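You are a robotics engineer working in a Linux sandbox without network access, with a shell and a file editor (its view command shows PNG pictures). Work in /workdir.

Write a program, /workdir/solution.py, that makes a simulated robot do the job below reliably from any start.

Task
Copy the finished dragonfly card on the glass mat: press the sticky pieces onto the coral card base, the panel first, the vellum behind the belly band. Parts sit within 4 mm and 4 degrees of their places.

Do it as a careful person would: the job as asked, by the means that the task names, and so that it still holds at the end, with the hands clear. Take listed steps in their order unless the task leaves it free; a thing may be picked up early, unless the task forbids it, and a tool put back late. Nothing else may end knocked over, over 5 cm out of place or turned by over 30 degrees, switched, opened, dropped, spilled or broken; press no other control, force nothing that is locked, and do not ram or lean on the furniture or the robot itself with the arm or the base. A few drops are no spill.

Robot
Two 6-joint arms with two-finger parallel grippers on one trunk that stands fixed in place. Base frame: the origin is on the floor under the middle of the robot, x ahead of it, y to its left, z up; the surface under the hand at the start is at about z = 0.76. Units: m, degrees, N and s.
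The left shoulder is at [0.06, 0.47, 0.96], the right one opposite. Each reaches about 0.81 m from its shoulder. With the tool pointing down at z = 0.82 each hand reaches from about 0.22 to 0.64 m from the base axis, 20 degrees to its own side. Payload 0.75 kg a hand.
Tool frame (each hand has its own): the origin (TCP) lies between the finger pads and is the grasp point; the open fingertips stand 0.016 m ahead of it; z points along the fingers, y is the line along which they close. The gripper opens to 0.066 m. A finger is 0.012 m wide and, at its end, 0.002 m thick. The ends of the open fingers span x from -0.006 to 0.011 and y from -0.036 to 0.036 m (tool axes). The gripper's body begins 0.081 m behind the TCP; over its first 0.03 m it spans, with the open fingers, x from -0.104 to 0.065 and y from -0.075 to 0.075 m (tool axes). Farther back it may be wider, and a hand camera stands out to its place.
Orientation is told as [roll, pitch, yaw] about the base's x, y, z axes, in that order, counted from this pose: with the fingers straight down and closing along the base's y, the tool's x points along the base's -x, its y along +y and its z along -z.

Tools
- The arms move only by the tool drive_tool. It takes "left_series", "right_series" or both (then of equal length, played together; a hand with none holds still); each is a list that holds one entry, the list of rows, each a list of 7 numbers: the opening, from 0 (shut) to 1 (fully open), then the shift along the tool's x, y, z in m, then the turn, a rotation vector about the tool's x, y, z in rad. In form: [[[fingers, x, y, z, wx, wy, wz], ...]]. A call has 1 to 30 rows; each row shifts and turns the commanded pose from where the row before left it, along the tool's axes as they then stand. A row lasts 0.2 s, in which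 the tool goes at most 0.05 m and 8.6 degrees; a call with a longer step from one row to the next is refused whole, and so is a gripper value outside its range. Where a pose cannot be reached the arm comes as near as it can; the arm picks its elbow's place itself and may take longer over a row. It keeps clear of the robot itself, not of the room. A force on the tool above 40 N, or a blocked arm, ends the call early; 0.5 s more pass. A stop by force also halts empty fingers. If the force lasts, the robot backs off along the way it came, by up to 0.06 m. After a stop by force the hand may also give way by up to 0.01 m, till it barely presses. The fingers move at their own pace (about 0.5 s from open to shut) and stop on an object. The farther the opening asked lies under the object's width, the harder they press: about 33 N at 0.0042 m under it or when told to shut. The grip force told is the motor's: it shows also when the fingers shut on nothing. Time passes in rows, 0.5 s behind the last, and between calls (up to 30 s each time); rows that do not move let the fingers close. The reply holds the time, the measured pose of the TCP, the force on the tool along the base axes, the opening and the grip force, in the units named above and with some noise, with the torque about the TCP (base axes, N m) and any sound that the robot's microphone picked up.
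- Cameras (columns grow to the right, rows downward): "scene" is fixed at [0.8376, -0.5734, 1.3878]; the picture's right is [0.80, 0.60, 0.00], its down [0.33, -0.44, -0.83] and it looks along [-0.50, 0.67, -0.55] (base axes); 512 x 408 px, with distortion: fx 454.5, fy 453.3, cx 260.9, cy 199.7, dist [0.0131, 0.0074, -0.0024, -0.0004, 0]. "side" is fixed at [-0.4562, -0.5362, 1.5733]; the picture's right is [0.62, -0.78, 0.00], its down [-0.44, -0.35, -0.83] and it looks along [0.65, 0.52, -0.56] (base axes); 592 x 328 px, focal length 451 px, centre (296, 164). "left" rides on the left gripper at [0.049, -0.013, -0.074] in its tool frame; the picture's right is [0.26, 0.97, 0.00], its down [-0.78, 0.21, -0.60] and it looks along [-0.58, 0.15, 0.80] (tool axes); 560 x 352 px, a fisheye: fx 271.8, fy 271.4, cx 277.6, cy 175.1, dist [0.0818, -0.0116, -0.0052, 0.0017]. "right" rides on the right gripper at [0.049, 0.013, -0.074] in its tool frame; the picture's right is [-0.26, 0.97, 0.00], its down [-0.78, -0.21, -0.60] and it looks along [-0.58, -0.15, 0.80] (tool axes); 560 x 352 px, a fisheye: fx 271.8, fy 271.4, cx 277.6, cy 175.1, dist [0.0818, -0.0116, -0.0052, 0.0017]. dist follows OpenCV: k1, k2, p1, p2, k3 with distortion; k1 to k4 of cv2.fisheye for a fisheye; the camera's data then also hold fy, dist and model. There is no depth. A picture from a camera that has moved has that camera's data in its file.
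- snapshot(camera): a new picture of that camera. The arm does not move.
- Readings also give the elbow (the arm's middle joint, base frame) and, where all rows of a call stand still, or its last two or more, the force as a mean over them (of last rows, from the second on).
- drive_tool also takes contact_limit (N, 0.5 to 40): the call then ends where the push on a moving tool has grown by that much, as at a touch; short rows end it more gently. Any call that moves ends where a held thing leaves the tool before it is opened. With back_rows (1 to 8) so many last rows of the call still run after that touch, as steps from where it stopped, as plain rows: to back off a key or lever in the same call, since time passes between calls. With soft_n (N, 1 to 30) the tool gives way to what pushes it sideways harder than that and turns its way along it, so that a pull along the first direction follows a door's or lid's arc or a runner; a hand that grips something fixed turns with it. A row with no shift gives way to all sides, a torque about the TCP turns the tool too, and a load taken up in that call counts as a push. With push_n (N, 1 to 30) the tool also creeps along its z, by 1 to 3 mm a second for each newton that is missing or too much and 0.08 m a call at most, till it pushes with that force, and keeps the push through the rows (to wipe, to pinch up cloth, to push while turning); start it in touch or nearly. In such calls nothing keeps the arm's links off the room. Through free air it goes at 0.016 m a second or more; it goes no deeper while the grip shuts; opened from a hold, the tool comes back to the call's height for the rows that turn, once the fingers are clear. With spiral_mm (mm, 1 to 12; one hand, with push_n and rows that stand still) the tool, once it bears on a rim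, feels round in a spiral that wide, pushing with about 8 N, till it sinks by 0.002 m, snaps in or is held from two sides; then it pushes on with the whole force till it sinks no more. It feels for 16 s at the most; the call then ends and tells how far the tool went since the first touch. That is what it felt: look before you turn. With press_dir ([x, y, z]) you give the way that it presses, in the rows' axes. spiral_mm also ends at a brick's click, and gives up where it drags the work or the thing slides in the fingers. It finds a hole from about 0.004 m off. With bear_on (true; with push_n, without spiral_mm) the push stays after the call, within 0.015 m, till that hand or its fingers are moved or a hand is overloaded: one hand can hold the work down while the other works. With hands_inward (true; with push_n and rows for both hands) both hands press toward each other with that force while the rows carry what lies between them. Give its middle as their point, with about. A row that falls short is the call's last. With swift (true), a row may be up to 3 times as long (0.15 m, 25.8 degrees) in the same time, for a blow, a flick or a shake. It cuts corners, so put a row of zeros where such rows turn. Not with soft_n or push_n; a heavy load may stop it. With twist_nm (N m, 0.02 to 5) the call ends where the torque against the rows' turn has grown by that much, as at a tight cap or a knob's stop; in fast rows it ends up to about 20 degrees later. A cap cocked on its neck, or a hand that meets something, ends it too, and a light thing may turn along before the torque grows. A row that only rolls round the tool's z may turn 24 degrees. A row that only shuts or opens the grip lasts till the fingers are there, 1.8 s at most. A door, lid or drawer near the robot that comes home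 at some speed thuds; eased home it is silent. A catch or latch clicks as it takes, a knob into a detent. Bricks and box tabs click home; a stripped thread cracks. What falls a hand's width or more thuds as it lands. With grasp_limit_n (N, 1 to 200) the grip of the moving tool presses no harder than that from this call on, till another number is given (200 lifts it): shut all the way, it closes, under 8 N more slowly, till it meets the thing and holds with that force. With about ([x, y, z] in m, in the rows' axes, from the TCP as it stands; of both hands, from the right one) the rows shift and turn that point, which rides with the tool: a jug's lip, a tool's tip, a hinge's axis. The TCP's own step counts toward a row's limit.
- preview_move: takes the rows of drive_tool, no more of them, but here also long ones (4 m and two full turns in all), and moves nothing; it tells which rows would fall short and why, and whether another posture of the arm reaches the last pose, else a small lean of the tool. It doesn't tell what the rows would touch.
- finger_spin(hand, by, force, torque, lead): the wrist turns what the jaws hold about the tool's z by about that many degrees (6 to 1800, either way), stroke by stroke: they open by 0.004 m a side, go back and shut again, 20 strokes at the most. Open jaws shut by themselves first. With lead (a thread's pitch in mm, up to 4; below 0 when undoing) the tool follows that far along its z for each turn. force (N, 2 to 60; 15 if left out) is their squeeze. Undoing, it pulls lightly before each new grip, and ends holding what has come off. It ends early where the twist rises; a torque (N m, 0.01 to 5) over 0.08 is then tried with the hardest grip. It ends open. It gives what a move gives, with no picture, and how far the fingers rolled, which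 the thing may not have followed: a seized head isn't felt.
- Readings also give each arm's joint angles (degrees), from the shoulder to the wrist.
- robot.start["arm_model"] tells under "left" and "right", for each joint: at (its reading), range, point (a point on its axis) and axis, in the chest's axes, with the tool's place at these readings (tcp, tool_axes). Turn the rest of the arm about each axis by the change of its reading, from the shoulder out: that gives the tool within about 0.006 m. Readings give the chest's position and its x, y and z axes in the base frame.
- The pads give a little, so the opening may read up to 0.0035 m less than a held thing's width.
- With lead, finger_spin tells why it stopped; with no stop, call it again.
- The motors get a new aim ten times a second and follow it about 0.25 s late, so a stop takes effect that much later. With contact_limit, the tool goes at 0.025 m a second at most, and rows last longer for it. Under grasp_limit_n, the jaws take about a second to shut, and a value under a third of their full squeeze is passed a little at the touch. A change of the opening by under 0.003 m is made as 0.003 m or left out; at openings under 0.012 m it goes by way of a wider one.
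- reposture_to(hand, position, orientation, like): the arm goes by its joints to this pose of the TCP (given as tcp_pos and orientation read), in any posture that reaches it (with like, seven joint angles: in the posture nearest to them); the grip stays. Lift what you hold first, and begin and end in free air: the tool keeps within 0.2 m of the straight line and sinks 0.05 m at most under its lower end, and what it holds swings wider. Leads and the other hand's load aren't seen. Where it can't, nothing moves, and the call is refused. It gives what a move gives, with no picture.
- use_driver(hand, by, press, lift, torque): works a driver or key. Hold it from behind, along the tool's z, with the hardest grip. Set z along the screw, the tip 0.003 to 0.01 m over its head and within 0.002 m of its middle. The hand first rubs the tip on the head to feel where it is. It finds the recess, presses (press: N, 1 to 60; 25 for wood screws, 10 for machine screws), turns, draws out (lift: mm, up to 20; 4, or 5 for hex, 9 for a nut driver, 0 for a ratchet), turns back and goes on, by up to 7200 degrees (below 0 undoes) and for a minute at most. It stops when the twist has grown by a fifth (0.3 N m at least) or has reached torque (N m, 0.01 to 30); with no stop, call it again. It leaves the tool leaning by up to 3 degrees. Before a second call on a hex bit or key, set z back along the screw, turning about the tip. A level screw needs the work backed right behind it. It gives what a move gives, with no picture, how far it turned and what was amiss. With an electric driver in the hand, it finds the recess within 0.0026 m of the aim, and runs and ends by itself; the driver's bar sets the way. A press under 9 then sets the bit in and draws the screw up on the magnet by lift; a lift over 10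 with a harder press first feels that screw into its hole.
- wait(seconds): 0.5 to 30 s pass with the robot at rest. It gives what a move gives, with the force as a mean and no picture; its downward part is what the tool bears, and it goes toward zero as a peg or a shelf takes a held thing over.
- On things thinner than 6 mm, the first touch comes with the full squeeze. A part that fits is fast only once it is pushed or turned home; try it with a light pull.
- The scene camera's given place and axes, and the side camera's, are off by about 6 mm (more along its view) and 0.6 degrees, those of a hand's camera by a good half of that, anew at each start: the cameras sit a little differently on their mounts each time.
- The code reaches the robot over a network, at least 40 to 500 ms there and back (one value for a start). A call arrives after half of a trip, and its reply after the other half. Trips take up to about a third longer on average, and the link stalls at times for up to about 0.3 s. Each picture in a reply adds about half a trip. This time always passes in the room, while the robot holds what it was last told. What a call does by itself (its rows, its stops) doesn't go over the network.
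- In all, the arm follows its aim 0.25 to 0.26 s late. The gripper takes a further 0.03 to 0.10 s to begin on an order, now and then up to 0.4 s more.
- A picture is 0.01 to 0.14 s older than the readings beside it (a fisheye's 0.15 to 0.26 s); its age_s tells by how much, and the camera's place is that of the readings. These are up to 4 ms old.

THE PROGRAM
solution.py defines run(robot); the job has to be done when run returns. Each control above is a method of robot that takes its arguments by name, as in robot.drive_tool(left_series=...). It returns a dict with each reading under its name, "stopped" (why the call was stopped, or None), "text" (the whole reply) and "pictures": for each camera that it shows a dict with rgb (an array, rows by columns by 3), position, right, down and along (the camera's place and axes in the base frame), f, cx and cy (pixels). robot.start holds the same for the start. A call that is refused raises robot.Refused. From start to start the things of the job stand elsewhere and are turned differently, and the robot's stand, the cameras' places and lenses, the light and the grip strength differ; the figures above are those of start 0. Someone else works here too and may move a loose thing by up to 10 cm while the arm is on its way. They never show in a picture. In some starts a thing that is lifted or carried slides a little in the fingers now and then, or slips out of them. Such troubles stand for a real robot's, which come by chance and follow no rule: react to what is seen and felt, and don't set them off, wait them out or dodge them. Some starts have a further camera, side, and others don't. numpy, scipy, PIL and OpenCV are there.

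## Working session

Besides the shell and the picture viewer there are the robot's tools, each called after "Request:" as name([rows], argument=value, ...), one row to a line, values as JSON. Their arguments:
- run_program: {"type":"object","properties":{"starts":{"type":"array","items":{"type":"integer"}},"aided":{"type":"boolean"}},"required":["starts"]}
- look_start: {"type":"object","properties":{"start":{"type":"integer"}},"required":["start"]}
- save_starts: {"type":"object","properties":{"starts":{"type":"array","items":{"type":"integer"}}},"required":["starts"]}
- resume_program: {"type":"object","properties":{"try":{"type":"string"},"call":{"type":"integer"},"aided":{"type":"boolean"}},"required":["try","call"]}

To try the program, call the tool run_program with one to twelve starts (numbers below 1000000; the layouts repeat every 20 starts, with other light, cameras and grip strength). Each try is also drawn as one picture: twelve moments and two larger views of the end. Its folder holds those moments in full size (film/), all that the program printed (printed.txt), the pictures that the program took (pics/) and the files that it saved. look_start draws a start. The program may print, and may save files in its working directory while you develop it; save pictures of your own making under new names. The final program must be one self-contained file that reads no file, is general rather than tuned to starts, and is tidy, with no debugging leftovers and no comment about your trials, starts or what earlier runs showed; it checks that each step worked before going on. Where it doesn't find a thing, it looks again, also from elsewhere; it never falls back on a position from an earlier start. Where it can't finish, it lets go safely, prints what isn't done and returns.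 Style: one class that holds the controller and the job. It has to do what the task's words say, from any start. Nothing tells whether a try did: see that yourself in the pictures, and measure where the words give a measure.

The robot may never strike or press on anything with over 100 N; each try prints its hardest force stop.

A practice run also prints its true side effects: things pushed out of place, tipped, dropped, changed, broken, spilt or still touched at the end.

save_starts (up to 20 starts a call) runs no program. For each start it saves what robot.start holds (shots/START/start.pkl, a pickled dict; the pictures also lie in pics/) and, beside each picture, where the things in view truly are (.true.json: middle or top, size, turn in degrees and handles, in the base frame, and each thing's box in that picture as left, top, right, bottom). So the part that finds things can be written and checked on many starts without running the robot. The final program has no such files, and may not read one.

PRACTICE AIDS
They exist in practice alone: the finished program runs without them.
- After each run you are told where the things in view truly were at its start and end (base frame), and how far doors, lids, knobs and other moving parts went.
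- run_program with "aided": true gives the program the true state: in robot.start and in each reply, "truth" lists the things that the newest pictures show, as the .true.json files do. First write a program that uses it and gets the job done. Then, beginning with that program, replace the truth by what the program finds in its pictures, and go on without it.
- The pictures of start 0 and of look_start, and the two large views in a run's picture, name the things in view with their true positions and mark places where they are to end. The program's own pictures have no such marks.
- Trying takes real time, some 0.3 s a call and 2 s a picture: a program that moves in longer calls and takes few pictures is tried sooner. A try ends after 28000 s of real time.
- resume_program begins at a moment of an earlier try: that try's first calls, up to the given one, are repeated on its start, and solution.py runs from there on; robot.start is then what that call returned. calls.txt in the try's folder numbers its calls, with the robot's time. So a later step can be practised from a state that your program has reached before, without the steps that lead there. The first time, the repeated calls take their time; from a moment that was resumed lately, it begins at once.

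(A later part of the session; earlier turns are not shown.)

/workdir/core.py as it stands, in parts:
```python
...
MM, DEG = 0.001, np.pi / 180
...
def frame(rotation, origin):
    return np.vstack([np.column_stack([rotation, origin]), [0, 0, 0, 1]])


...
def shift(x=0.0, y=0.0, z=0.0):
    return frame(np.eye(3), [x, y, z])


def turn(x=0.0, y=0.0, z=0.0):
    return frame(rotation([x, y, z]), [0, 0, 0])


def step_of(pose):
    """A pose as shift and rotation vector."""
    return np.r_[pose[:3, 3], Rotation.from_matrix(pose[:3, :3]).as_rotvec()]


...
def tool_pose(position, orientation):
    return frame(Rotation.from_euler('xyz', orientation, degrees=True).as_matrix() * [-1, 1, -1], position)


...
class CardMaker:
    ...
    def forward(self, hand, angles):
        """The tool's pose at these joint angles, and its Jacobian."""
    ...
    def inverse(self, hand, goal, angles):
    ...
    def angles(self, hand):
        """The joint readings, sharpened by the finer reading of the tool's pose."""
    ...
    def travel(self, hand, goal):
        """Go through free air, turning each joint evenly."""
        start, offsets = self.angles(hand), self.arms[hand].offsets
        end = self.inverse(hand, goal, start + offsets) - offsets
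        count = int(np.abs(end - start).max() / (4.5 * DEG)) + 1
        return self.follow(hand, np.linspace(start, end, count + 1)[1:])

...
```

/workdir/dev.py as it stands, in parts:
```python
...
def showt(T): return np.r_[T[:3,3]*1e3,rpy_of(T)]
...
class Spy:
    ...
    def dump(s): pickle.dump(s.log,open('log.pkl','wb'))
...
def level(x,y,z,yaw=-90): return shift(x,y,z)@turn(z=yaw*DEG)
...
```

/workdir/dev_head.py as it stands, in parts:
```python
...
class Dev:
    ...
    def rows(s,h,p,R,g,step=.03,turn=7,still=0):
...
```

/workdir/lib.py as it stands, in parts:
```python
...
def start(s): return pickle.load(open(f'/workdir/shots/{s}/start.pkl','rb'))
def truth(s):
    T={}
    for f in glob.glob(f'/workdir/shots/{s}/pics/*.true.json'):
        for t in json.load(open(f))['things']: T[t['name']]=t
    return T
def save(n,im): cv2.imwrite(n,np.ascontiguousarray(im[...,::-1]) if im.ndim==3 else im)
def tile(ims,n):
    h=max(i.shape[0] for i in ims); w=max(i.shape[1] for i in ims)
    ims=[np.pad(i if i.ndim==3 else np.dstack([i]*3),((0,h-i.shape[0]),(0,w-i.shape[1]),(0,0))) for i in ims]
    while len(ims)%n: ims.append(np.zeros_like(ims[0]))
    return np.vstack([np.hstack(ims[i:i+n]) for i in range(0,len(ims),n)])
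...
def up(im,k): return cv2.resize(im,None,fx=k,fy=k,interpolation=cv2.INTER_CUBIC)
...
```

```bash
cd /workdir && cat > sheet.py <<'EOF'
import sys,glob,cv2,lib
run=sys.argv[1]; k=float(sys.argv[2]); n=int(sys.argv[3]); pats=sys.argv[4:] or ['o*']
fs=[f for p in pats for f in sorted(glob.glob(f'runs/{run}*/{p}.png'))]
ims=[lib.lab(cv2.resize(cv2.imread(f)[...,::-1],None,fx=k,fy=k,interpolation=cv2.INTER_AREA),f.split('/')[1][-8:]+' '+f.split('/')[-1][:-4]) for f in fs]
lib.save('v/a.png',lib.tile(ims,n)); print(len(fs))
EOF
python sheet.py 010 .8 2; cut -c1-250 runs/010*/pre.txt | head -40
```

```text
6
0 0.3 0.284 0.8 0 1 left hand would fall short: row 1 (row 1: the arm would meet the robot's body; short by 0.049 m and 18.0 degrees; no clear posture reaches the last pose from here; it does with the tool turned by [0.0, 30.0, -1.0] degrees about th
0 0.3 0.284 0.8 0 -1 left hand would fall short: row 1 (row 1: joint 6 at its end (1 is at the shoulder); short by 0.156 m and 56.0 degrees; no clear posture reaches the last pose from here; it does with the tool turned by [0.0, 30.0, -1.0] degrees a
0 0.3 0.1 0.782 0 1 left hand would fall short: row 1 (row 1: the arm would meet the robot's body; short by 0.055 m and 22.0 degrees; no clear posture reaches the last pose from here)
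0 0.3 0.1 0.782 0 -1 left hand would fall short: row 1 (row 1: joint 6 at its end (1 is at the shoulder); short by 0.144 m and 56.0 degrees; no clear posture reaches the last pose from here)
0 0.3 -0.1 0.782 0 1 left hand would fall short: row 1 (row 1: the arm would meet the robot's body; short by 0.064 m and 20.0 degrees; no clear posture reaches the last pose from here)
0 0.3 -0.1 0.782 0 -1 left hand would fall short: row 1 (row 1: joint 6 at its end (1 is at the shoulder); short by 0.159 m and 51.0 degrees; no clear posture reaches the last pose from here)
0 0.3 0.284 0.8 -40 1 left hand would fall short: row 1 (row 1: the arm would meet the robot's body; short by 0.083 m and 36.0 degrees; no clear posture reaches the last pose from here)
0 0.3 0.284 0.8 -40 -1 left hand would fall short: row 1 (row 1: the arm can't take that pose from this posture; short by 0.161 m and 49.0 degrees; no clear posture reaches the last pose from here; it does with the tool turned by [0.0, -1.0, -30.0] d
0 0.3 0.1 0.782 -40 1 left hand would fall short: row 1 (row 1: the arm would meet the robot's body; short by 0.088 m and 42.0 degrees; no clear posture reaches the last pose from here; it does with the tool turned by [-13.0, -17.0, -21.0] degrees ab
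0 0.3 0.1 0.782 -40 -1 left hand would fall short: row 1 (row 1: the arm can't take that pose from this posture; short by 0.15 m and 50.0 degrees; no clear posture reaches the last pose from here; it does with the tool turned by [-13.0, -17.0, -21.0]
10 0.3 0.284 0.8 0 1 left hand would fall short: row 1 (row 1: the arm would meet the robot's body; short by 0.071 m and 24.0 degrees; no clear posture reaches the last pose from here; it does with the tool turned by [0.0, 15.0, 0.0] degrees about th
10 0.3 0.284 0.8 0 -1 left hand would fall short: row 1 (row 1: joint 6 at its end (1 is at the shoulder); short by 0.144 m and 50.0 degrees; no clear posture reaches the last pose from here; it does with the tool turned by [-3.0, 21.0, -21.0] degree
10 0.3 0.1 0.782 0 1 left hand would fall short: row 1 (row 1: the arm would meet the robot's body; short by 0.073 m and 27.0 degrees; no clear posture reaches the last pose from here; it does with the tool turned by [0.0, 30.0, -1.0] degrees about t
10 0.3 0.1 0.782 0 -1 left hand would fall short: row 1 (row 1: joint 6 at its end (1 is at the shoulder); short by 0.133 m and 50.0 degrees; no clear posture reaches the last pose from here; it does with the tool turned by [-3.0, 21.0, -21.0] degree
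10 0.3 -0.1 0.782 0 1 left hand would fall short: row 1 (row 1: the arm would meet the robot's body; short by 0.088 m and 26.0 degrees; no clear posture reaches the last pose from here; it does with the tool turned by [-3.0, 21.0, -21.0] degrees abou
10 0.3 -0.1 0.782 0 -1 left hand would fall short: row 1 (row 1: joint 6 at its end (1 is at the shoulder); short by 0.143 m and 44.0 degrees; no clear posture reaches the last pose from here; it does with the tool turned by [-3.0, 21.0, -21.0] degre
10 0.3 0.284 0.8 -40 1 left hand would fall short: row 1 (row 1: the arm would meet the robot's body; short by 0.071 m and 31.0 degrees; no clear posture reaches the last pose from here; it does with the tool turned by [19.0, 23.0, 0.0] degrees about
10 0.3 0.284 0.8 -40 -1 left hand would fall short: row 1 (row 1: the arm can't take that pose from this posture; short by 0.146 m and 41.0 degrees; no clear posture reaches the last pose from here; it does with the tool turned by [-16.0, -14.0, -21.
10 0.3 0.1 0.782 -40 1 left hand would fall short: row 1 (row 1: the arm would meet the robot's body; short by 0.077 m and 36.0 degrees; no clear posture reaches the last pose from here)
10 0.3 0.1 0.782 -40 -1 left hand would fall short: row 1 (row 1: the arm can't take that pose from this posture; short by 0.136 m and 42.0 degrees; no clear posture reaches the last pose from here; it does with the tool turned by [6.0, 9.0, -11.0] d
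20 0.3 0.284 0.8 0 1 left hand would fall short: row 1 (row 1: the arm would meet the robot's body; short by 0.058 m and 19.0 degrees; no clear posture reaches the last pose from here; it does with the tool turned by [0.0, 15.0, 0.0] degrees about th
20 0.3 0.284 0.8 0 -1 left hand would fall short: row 1 (row 1: joint 6 at its end (1 is at the shoulder); short by 0.131 m and 43.0 degrees; no clear posture reaches the last pose from here; it does with the tool turned by [-4.0, 10.0, -10.0] degree
20 0.3 0.1 0.782 0 1 left hand would fall short: row 1 (row 1: the arm would meet the robot's body; short by 0.062 m and 23.0 degrees; no clear posture reaches the last pose from here; it does with the tool turned by [0.0, 15.0, 0.0] degrees about th
20 0.3 0.1 0.782 0 -1 left hand would fall short: row 1 (row 1: joint 6 at its end (1 is at the shoulder); short by 0.12 m and 43.0 degrees; no clear posture reaches the last pose from here; it does with the tool turned by [-4.0, 10.0, -10.0] degrees
20 0.3 -0.1 0.782 0 1 left hand would fall short: row 1 (row 1: the arm would meet the robot's body; short by 0.074 m and 22.0 degrees; no clear posture reaches the last pose from here; it does with the tool turned by [-4.0, 10.0, -10.0] degrees abou
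20 0.3 -0.1 0.782 0 -1 left hand would fall short: row 1 (row 1: joint 6 at its end (1 is at the shoulder); short by 0.124 m and 37.0 degrees; no clear posture reaches the last pose from here; it does with the tool turned by [-4.0, 10.0, -10.0] degre
20 0.3 0.284 0.8 -40 1 left hand would fall short: row 1 (row 1: the arm would meet the robot's body; short by 0.057 m and 24.0 degrees; no clear posture reaches the last pose from here; it does with the tool turned by [10.0, 11.0, 0.0] degrees about
20 0.3 0.284 0.8 -40 -1 left hand would fall short: row 1 (row 1: the arm can't take that pose from this posture; short by 0.129 m and 33.0 degrees; no clear posture reaches the last pose from here; it does with the tool turned by [4.0, 10.0, -10.0] 
20 0.3 0.1 0.782 -40 1 left hand would fall short: row 1 (row 1: the arm would meet the robot's body; short by 0.062 m and 29.0 degrees; no clear posture reaches the last pose from here; it does with the tool turned by [19.0, 23.0, 0.0] degrees about
20 0.3 0.1 0.782 -40 -1 left hand would fall short: row 1 (row 1: the arm can't take that pose from this posture; short by 0.118 m and 32.0 degrees; no clear posture reaches the last pose from here; it does with the tool turned by [-4.0, 3.0, -14.0] 
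25 0.3 0.284 0.8 0 1 left hand would fall short: row 1 (row 1: the arm would meet the robot's body; short by 0.05 m and 16.0 degrees; another posture of the arm reaches the last pose)
25 0.3 0.284 0.8 0 -1 left hand would fall short: row 1 (row 1: joint 6 at its end (1 is at the shoulder); short by 0.123 m and 40.0 degrees; no clear posture reaches the last pose from here; it does with the tool turned by [-6.0, 0.0, -14.0] degrees
25 0.3 0.1 0.782 0 1 left hand would fall short: row 1 (row 1: the arm would meet the robot's body; short by 0.057 m and 19.0 degrees; no clear posture reaches the last pose from here; it does with the tool turned by [0.0, 15.0, 0.0] degrees about th
25 0.3 0.1 0.782 0 -1 left hand would fall short: row 1 (row 1: joint 6 at its end (1 is at the shoulder); short by 0.113 m and 40.0 degrees; no clear posture reaches the last pose from here; it does with the tool turned by [-4.0, 10.0, -10.0] degree
25 0.3 -0.1 0.782 0 1 left hand would fall short: row 1 (row 1: the arm would meet the robot's body; short by 0.067 m and 19.0 degrees; no clear posture reaches the last pose from here; it does with the tool turned by [-4.0, 10.0, -10.0] degrees abou
25 0.3 -0.1 0.782 0 -1 left hand would fall short: row 1 (row 1: joint 6 at its end (1 is at the shoulder); short by 0.111 m and 33.0 degrees; no clear posture reaches the last pose from here; it does with the tool turned by [-4.0, 10.0, -10.0] degre
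25 0.3 0.284 0.8 -40 1 left hand would fall short: row 1 (row 1: the arm would meet the robot's body; short by 0.049 m and 20.0 degrees; no clear posture reaches the last pose from here; it does with the tool turned by [10.0, 11.0, 0.0] degrees about
25 0.3 0.284 0.8 -40 -1 left hand would fall short: row 1 (row 1: the arm can't take that pose from this posture; short by 0.119 m and 29.0 degrees; no clear posture reaches the last pose from here; it does with the tool turned by [-5.0, 4.0, -14.0] 
25 0.3 0.1 0.782 -40 1 left hand would fall short: row 1 (row 1: the arm would meet the robot's body; short by 0.055 m and 25.0 degrees; no clear posture reaches the last pose from here; it does with the tool turned by [19.0, 23.0, 0.0] degrees about
25 0.3 0.1 0.782 -40 -1 left hand would fall short: row 1 (row 1: the arm can't take that pose from this posture; short by 0.108 m and 28.0 degrees; another posture of the arm reaches the last pose)
```

View /workdir/v/a.png

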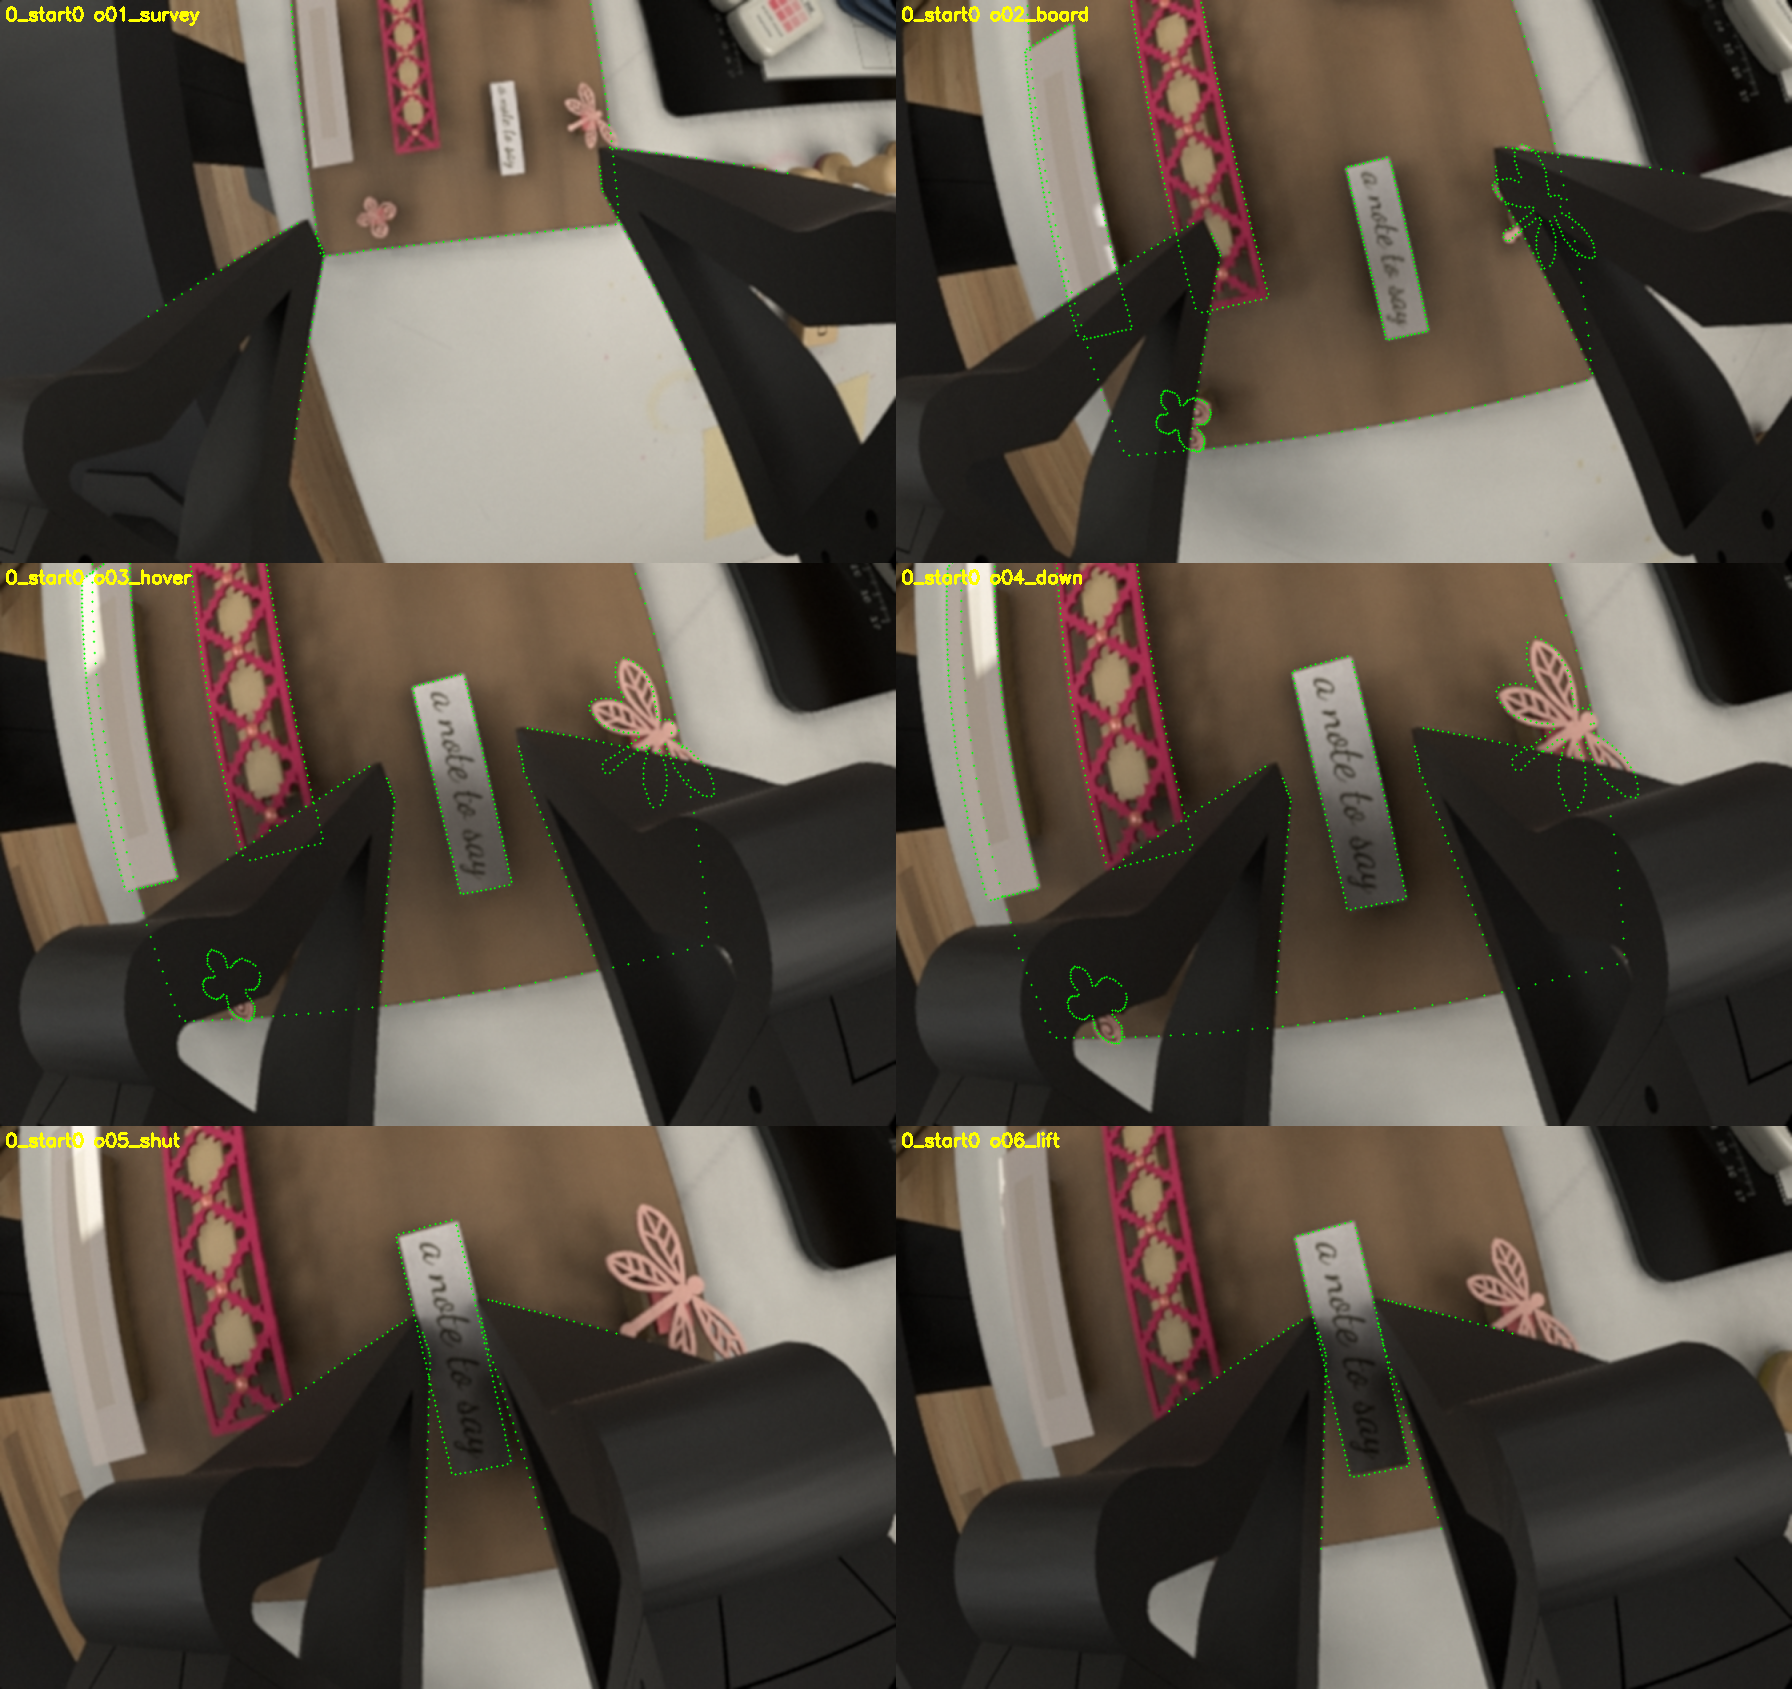

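```bash
cd /workdir && tail -30 runs/010*/pre.txt | awk '$6==1' | cut -c1-330; sed -n 1,3p runs/010*/pre.txt; python - <<'EOF'
import lib,numpy as np
st=lib.start(0); m=st['arm_model']['left']
for k,v in m.items(): print(k,np.round(v,3).tolist())
for s in range(20):
    T=lib.truth(s); print(s,[ (T[n]['centre'][:2],T[n]['yaw']) if n in T else None for n in ('embossed coral panel','coral card base','topper board')], lib.start(s)['chest position'])
EOF
```

```text
30 0.3 0.284 0.8 0 1 left hand would fall short: row 1 (row 1: the arm would meet the robot's body; short by 0.043 m and 14.0 degrees; another posture of the arm reaches the last pose)
30 0.3 0.1 0.782 0 1 left hand would fall short: row 1 (row 1: the arm would meet the robot's body; short by 0.049 m and 17.0 degrees; no clear posture reaches the last pose from here; it does with the tool turned by [0.0, 15.0, 0.0] degrees about the base axes)
30 0.3 -0.1 0.782 0 1 left hand would fall short: row 1 (row 1: the arm would meet the robot's body; short by 0.059 m and 16.0 degrees; another posture of the arm reaches the last pose)
30 0.3 0.284 0.8 -40 1 left hand would fall short: row 1 (row 1: joint 4 at its end (1 is at the shoulder); short by 0.012 m and 5.0 degrees; no clear posture reaches the last pose from here; it does with the tool turned by [10.0, 11.0, 0.0] degrees about the base axes)
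30 0.3 0.1 0.782 -40 1 left hand would fall short: row 1 (row 1: the arm would meet the robot's body; short by 0.048 m and 22.0 degrees; no clear posture reaches the last pose from here; it does with the tool turned by [10.0, 11.0, 0.0] degrees about the base axes)
35 0.3 0.284 0.8 0 1 left hand would fall short: row 1 (row 1: the arm would meet the robot's body; short by 0.036 m and 11.0 degrees; another posture of the arm reaches the last pose)
35 0.3 0.1 0.782 0 1 left hand would fall short: row 1 (row 1: the arm would meet the robot's body; short by 0.043 m and 15.0 degrees; another posture of the arm reaches the last pose)
35 0.3 -0.1 0.782 0 1 left hand would fall short: row 1 (row 1: the arm would meet the robot's body; short by 0.049 m and 14.0 degrees; another posture of the arm reaches the last pose)
35 0.3 0.284 0.8 -40 1 left hand would fall short: row 1 (row 1: joint 4 at its end (1 is at the shoulder); short by 0.012 m and 5.0 degrees; another posture of the arm reaches the last pose)
35 0.3 0.1 0.782 -40 1 left hand would fall short: row 1 (row 1: the arm would meet the robot's body; short by 0.006 m and 3.0 degrees; no clear posture reaches the last pose from here; it does with the tool turned by [10.0, 11.0, 0.0] degrees about the base axes)
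40 0.3 0.284 0.8 0 1 left hand would fall short: row 1 (row 1: the arm would meet the robot's body; short by 0.025 m and 8.0 degrees; another posture of the arm reaches the last pose)
40 0.3 0.1 0.782 0 1 left hand would fall short: row 1 (row 1: the arm would meet the robot's body; short by 0.035 m and 11.0 degrees; another posture of the arm reaches the last pose)
40 0.3 -0.1 0.782 0 1 left hand would fall short: row 1 (row 1: the arm would meet the robot's body; short by 0.039 m and 10.0 degrees; another posture of the arm reaches the last pose)
40 0.3 0.284 0.8 -40 1 left hand would fall short: row 1 (row 1: joint 4 at its end (1 is at the shoulder); short by 0.012 m and 5.0 degrees; another posture of the arm reaches the last pose)
40 0.3 0.1 0.782 -40 1 every row is in reach
0 0.3 0.284 0.8 0 1 left hand would fall short: row 1 (row 1: the arm would meet the robot's body; short by 0.049 m and 18.0 degrees; no clear posture reaches the last pose from here; it does with the tool turned by [0.0, 30.0, -1.0] degrees about the base axes)
0 0.3 0.284 0.8 0 -1 left hand would fall short: row 1 (row 1: joint 6 at its end (1 is at the shoulder); short by 0.156 m and 56.0 degrees; no clear posture reaches the last pose from here; it does with the tool turned by [0.0, 30.0, -1.0] degrees about the base axes)
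0 0.3 0.1 0.782 0 1 left hand would fall short: row 1 (row 1: the arm would meet the robot's body; short by 0.055 m and 22.0 degrees; no clear posture reaches the last pose from here)
at [59.79, 10.32, 0.0, 72.22, -0.05, 98.23, 59.67]
range [[-175.0, 175.0], [-104.0, 70.0], [0.0, 0.0], [2.0, 178.0], [-175.0, 175.0], [-105.0, 126.0], [-175.0, 175.0]]
point [[0.06, 0.47, -0.048], [0.06, 0.47, 0.0], [0.06, 0.47, 0.0], [0.116, 0.373, 0.284], [0.216, 0.202, 0.31], [0.266, 0.116, 0.323], [0.266, 0.117, 0.219]]
axis [[0.0, 0.0, -1.0], [0.864, 0.503, 0.0], [0.0, 0.0, 0.0], [0.864, 0.503, 0.0], [-0.499, 0.857, -0.13], [0.864, 0.503, 0.001], [0.006, -0.012, 1.0]]Traceback (most recent call last):
  File "<stdin>", line 3, in <module>
    return _wrapfunc(a, 'round', decimals=decimals, out=out)
    return _wrapit(obj, method, *args, **kwds)
    result = getattr(arr, method)(*args, **kwds)
numpy._core._exceptions._UFuncOutputCastingError: Cannot cast ufunc 'multiply' output from dtype('float64') to dtype('bool') with casting rule 'same_kind'
```

View /workdir/runs/010_start0/film.png

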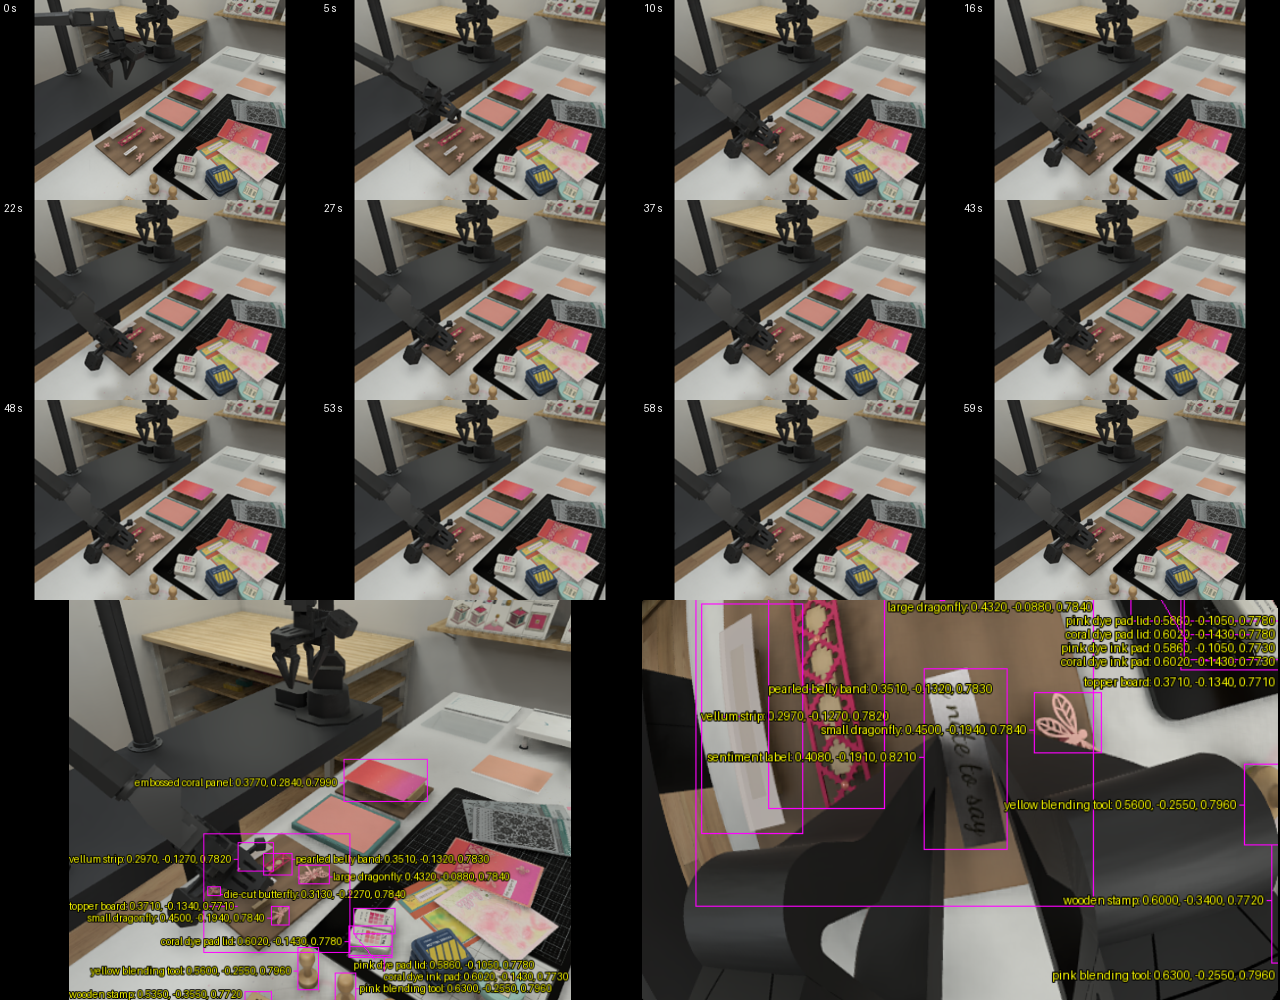

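```bash
cd /workdir && python - <<'EOF'
import lib,numpy as np
L=[]
for s in range(20):
    T=lib.truth(s); r=[ (*T[n]['centre'][:2],T[n]['yaw']) if n in T else None for n in ('embossed coral panel','coral card base','topper board')]; print(s,r); L.append(r)
open('lay.py','w').write('LAY=%r\n'%L)
EOF
cat >> dev.py <<'EOF'
def rows_to(m,h,goals,grip):
    a=m.arms[h]; q=m.angles(h); aim=a.aim; rows=[]
    for G in goals:
        e=m.inverse(h,G,q)
        for x in np.linspace(q,e,int(np.abs(e-q).max()/(10*DEG))+2)[1:]:
            T=m.forward(h,x)[0]; rows.append([grip,*map(float,step_of(inv(aim)@T))]); aim=T
        q=e
    return rows
def pinch(P,pitch,psi=0,side=1):
    # P: level frame at the pinch point, y away from the robot; fingers point along +y, pitched down
    return P@turn(x=-pitch*DEG)@turn(z=psi*DEG)@frame(np.array([[-side,0,0],[0,0,side],[0,1,0]],float).T,[0,0,0])
EOF
cat > e8.py <<'EOF'
def run(robot):
    spy=Spy(robot); m=CardMaker(spy); spy.m=m; h='left'
    try:
        m.travel('right',tool_pose([.33,-.4,1.0],[0,0,0]))
        T=pinch(level(.36,.18,.93),55); print(showt(T),np.linalg.det(T[:3,:3]))
        m.travel(h,T); print(np.degrees(m.angles(h)))
        for c in ('scene','side','left'): spy.snapshot(camera=c)
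        def ok(T):
            try: r=robot.preview_move(left_series=[rows_to(m,h,[T],.3)])
            except (robot.Refused,RuntimeError) as e: return False
            return 'every row is in reach' in r['text']
        def least(P,psi):
            lo,hi=20,68
            if not ok(pinch(P,hi,psi)): return 99
            while hi-lo>3:
                mid=(lo+hi)/2
                if ok(pinch(P,mid,psi)): hi=mid
                else: lo=mid
            return hi
        for x,y in ((.385,.1),(.385,0),(.385,-.1),(.435,.1),(.435,-.1)):
            print('place',x,y,[least(level(x,y,.782)@shift(y=-.0865+.002),psi) for psi in (-40,-20,0,20)])
        for i,l in enumerate(LAY):
            if l[0] and (l[0][1]>.27 or l[0][0]<.365): print('pick',i,l[0],[least(level(l[0][0],l[0][1],.795,l[0][2])@shift(y=-.0865+.002),psi) for psi in (-20,0,20)])
    finally: spy.dump()
EOF
cat core.py dev.py lay.py e8.py > solution.py
```

```text
0 [(0.377, 0.284, -90.0), (0.385, 0.1, -90.0), (0.371, -0.134, -95.0)]
1 [(0.385, 0.287, -83.0), (0.385, 0.1, -90.0), (0.356, -0.159, -86.0)]
2 [(0.349, 0.212, -92.0), (0.385, 0.0, -90.0), (0.364, -0.235, -91.0)]
3 [(0.361, 0.217, -93.0), (0.385, 0.0, -90.0), (0.365, -0.23, -82.0)]
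4 [(0.421, 0.171, -90.0), (0.435, 0.0, -90.0), (0.41, -0.248, -92.0)]
5 [(0.362, 0.301, -93.0), (0.385, 0.1, -90.0), (0.366, -0.139, -91.0)]
6 [(0.377, 0.312, -90.0), (0.385, 0.1, -90.0), (0.359, -0.157, -90.0)]
7 [(0.41, 0.285, -99.0), (0.435, 0.05, -90.0), (0.416, -0.207, -89.0)]
8 [(0.387, 0.156, -96.0), (0.385, -0.05, -90.0), (0.368, -0.293, -81.0)]
9 [(0.378, 0.287, -90.0), (0.385, 0.1, -90.0), (0.365, -0.13, -87.0)]
10 [(0.377, 0.118, -88.0), (0.385, -0.1, -90.0), (0.358, -0.37, -91.0)]
11 [(0.368, 0.226, -93.0), (0.385, 0.05, -90.0), (0.386, -0.199, -84.0)]
12 [(0.36, 0.224, -90.0), (0.385, 0.0, -90.0), (0.367, -0.23, -82.0)]
13 [(0.369, 0.197, -90.0), (0.385, 0.0, -90.0), (0.359, -0.251, -94.0)]
14 [(0.382, 0.209, -89.0), (0.385, 0.0, -90.0), (0.348, -0.214, -91.0)]
15 [(0.368, 0.329, -93.0), (0.385, 0.1, -90.0), (0.357, -0.134, -90.0)]
16 [(0.366, 0.215, -95.0), (0.385, 0.0, -90.0), (0.359, -0.253, -90.0)]
17 [(0.367, 0.274, -90.0), (0.385, 0.1, -90.0), (0.361, -0.164, -83.0)]
18 [(0.371, 0.234, -102.0), (0.385, 0.0, -90.0), (0.391, -0.27, -90.0)]
19 [(0.351, 0.301, -87.0), (0.385, 0.1, -90.0), (0.366, -0.181, -84.0)]
```

Request:
run_program(starts=[0], aided=true)

```text
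start 0: the program ran to its end; ended at 120 s after 237 calls; force stops 0; side effects: none; picture: runs/011_start0/film.png
truly, at the start (base frame, m): embossed coral panel middle [0.377, 0.284, 0.799], turned -90.0 degrees; vellum strip middle [0.296, -0.127, 0.782], turned -95.0 degrees; pearled belly band middle [0.351, -0.132, 0.783], turned -95.0 degrees; sentiment label middle [0.401, -0.192, 0.783], turned -95.0 degrees; die-cut butterfly middle [0.312, -0.227, 0.784], turned -95.0 degrees; small dragonfly middle [0.45, -0.194, 0.784], turned -95.0 degrees; large dragonfly middle [0.432, -0.088, 0.784], turned -95.0 degrees; topper board middle [0.371, -0.134, 0.771], turned -95.0 degrees; coral card base middle [0.385, 0.1, 0.777], turned -90.0 degrees; card platform middle [0.385, 0.1, 0.769], turned -90.0 degrees; yellow blending tool middle [0.56, -0.255, 0.796], turned -90.0 degrees; pink dye pad lid middle [0.586, -0.105, 0.778], turned -67.0 degrees; pink dye ink pad middle [0.586, -0.105, 0.773], turned -67.0 degrees; coral dye pad lid middle [0.602, -0.143, 0.778], turned -67.0 degrees; panel board middle [0.377, 0.284, 0.779], turned -90.0 degrees; coral dye ink pad middle [0.602, -0.143, 0.773], turned -67.0 degrees
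truly, at the end (base frame, m): embossed coral panel middle [0.377, 0.284, 0.799], turned -90.0 degrees; vellum strip middle [0.296, -0.127, 0.782], turned -95.0 degrees; pearled belly band middle [0.351, -0.132, 0.783], turned -95.0 degrees; sentiment label middle [0.401, -0.192, 0.783], turned -95.0 degrees; die-cut butterfly middle [0.312, -0.227, 0.784], turned -95.0 degrees; small dragonfly middle [0.45, -0.194, 0.784], turned -95.0 degrees; large dragonfly middle [0.432, -0.088, 0.784], turned -95.0 degrees; coral card base middle [0.385, 0.1, 0.777], turned -90.0 degrees; card platform middle [0.385, 0.1, 0.769], turned -90.0 degrees; panel board middle [0.377, 0.284, 0.779], turned -90.0 degrees; wooden stamp middle [0.535, -0.355, 0.772], turned -82.0 degrees; yellow blending tool middle [0.56, -0.255, 0.796], turned -90.0 degrees; topper board middle [0.371, -0.134, 0.771], turned -95.0 degrees; orange card flap middle [0.634, 0.026, 0.768], turned to -0.0 degrees (shut 0.0, open 178.0); wooden stamp middle [0.6, -0.34, 0.772], turned -96.0 degrees; cream card panel middle [0.595, -0.485, 0.76], turned -87.0 degrees
truly, parts that move: orange card flap turns from 0 (shut) to 178 (open) degrees: -0 at the start, -0 to -0 on the way, -0 at the end
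[360. 180. 930.  35.   0. -90.] 1.0
[ 57.32   5.65 116.19 -41.53  45.78  -5.69]
place 0.385 0.1 [38.0, 38.0, 35.0, 38.0]
place 0.385 0 [38.0, 38.0, 35.0, 35.0]
place 0.385 -0.1 [35.0, 35.0, 32.0, 99]
place 0.435 0.1 [23.0, 23.0, 26.0, 26.0]
place 0.435 -0.1 [23.0, 26.0, 99, 99]
pick 0 (0.377, 0.284, -90.0) [56.0, 56.0, 56.0]
pick 1 (0.385, 0.287, -83.0) [35.0, 32.0, 32.0]
pick 2 (0.349, 0.212, -92.0) [99, 68, 99]
pick 3 (0.361, 0.217, -93.0) [62.0, 65.0, 65.0]
pick 5 (0.362, 0.301, -93.0) [68, 65.0, 65.0]
pick 6 (0.377, 0.312, -90.0) [68, 56.0, 56.0]
pick 7 (0.41, 0.285, -99.0) [99, 29.0, 29.0]
pick 9 (0.378, 0.287, -90.0) [53.0, 53.0, 53.0]
pick 12 (0.36, 0.224, -90.0) [65.0, 65.0, 65.0]
pick 15 (0.368, 0.329, -93.0) [65.0, 62.0, 62.0]
pick 17 (0.367, 0.274, -90.0) [62.0, 62.0, 62.0]
pick 19 (0.351, 0.301, -87.0) [99, 68, 99]
```

```bash
cd /workdir && python - <<'EOF'
import lib,pickle
L=pickle.load(open('runs/011_start0/log.pkl','rb'))
P=[list(r['pictures'].values())[0] for n,k,r,s in L if n=='snapshot']
lib.save('v/a.png',lib.tile([lib.up(P[0]['rgb'],2),lib.up(P[1]['rgb'],2),lib.up(P[2]['rgb'],1.5)],2))
EOF
```

```text
(no output)
```

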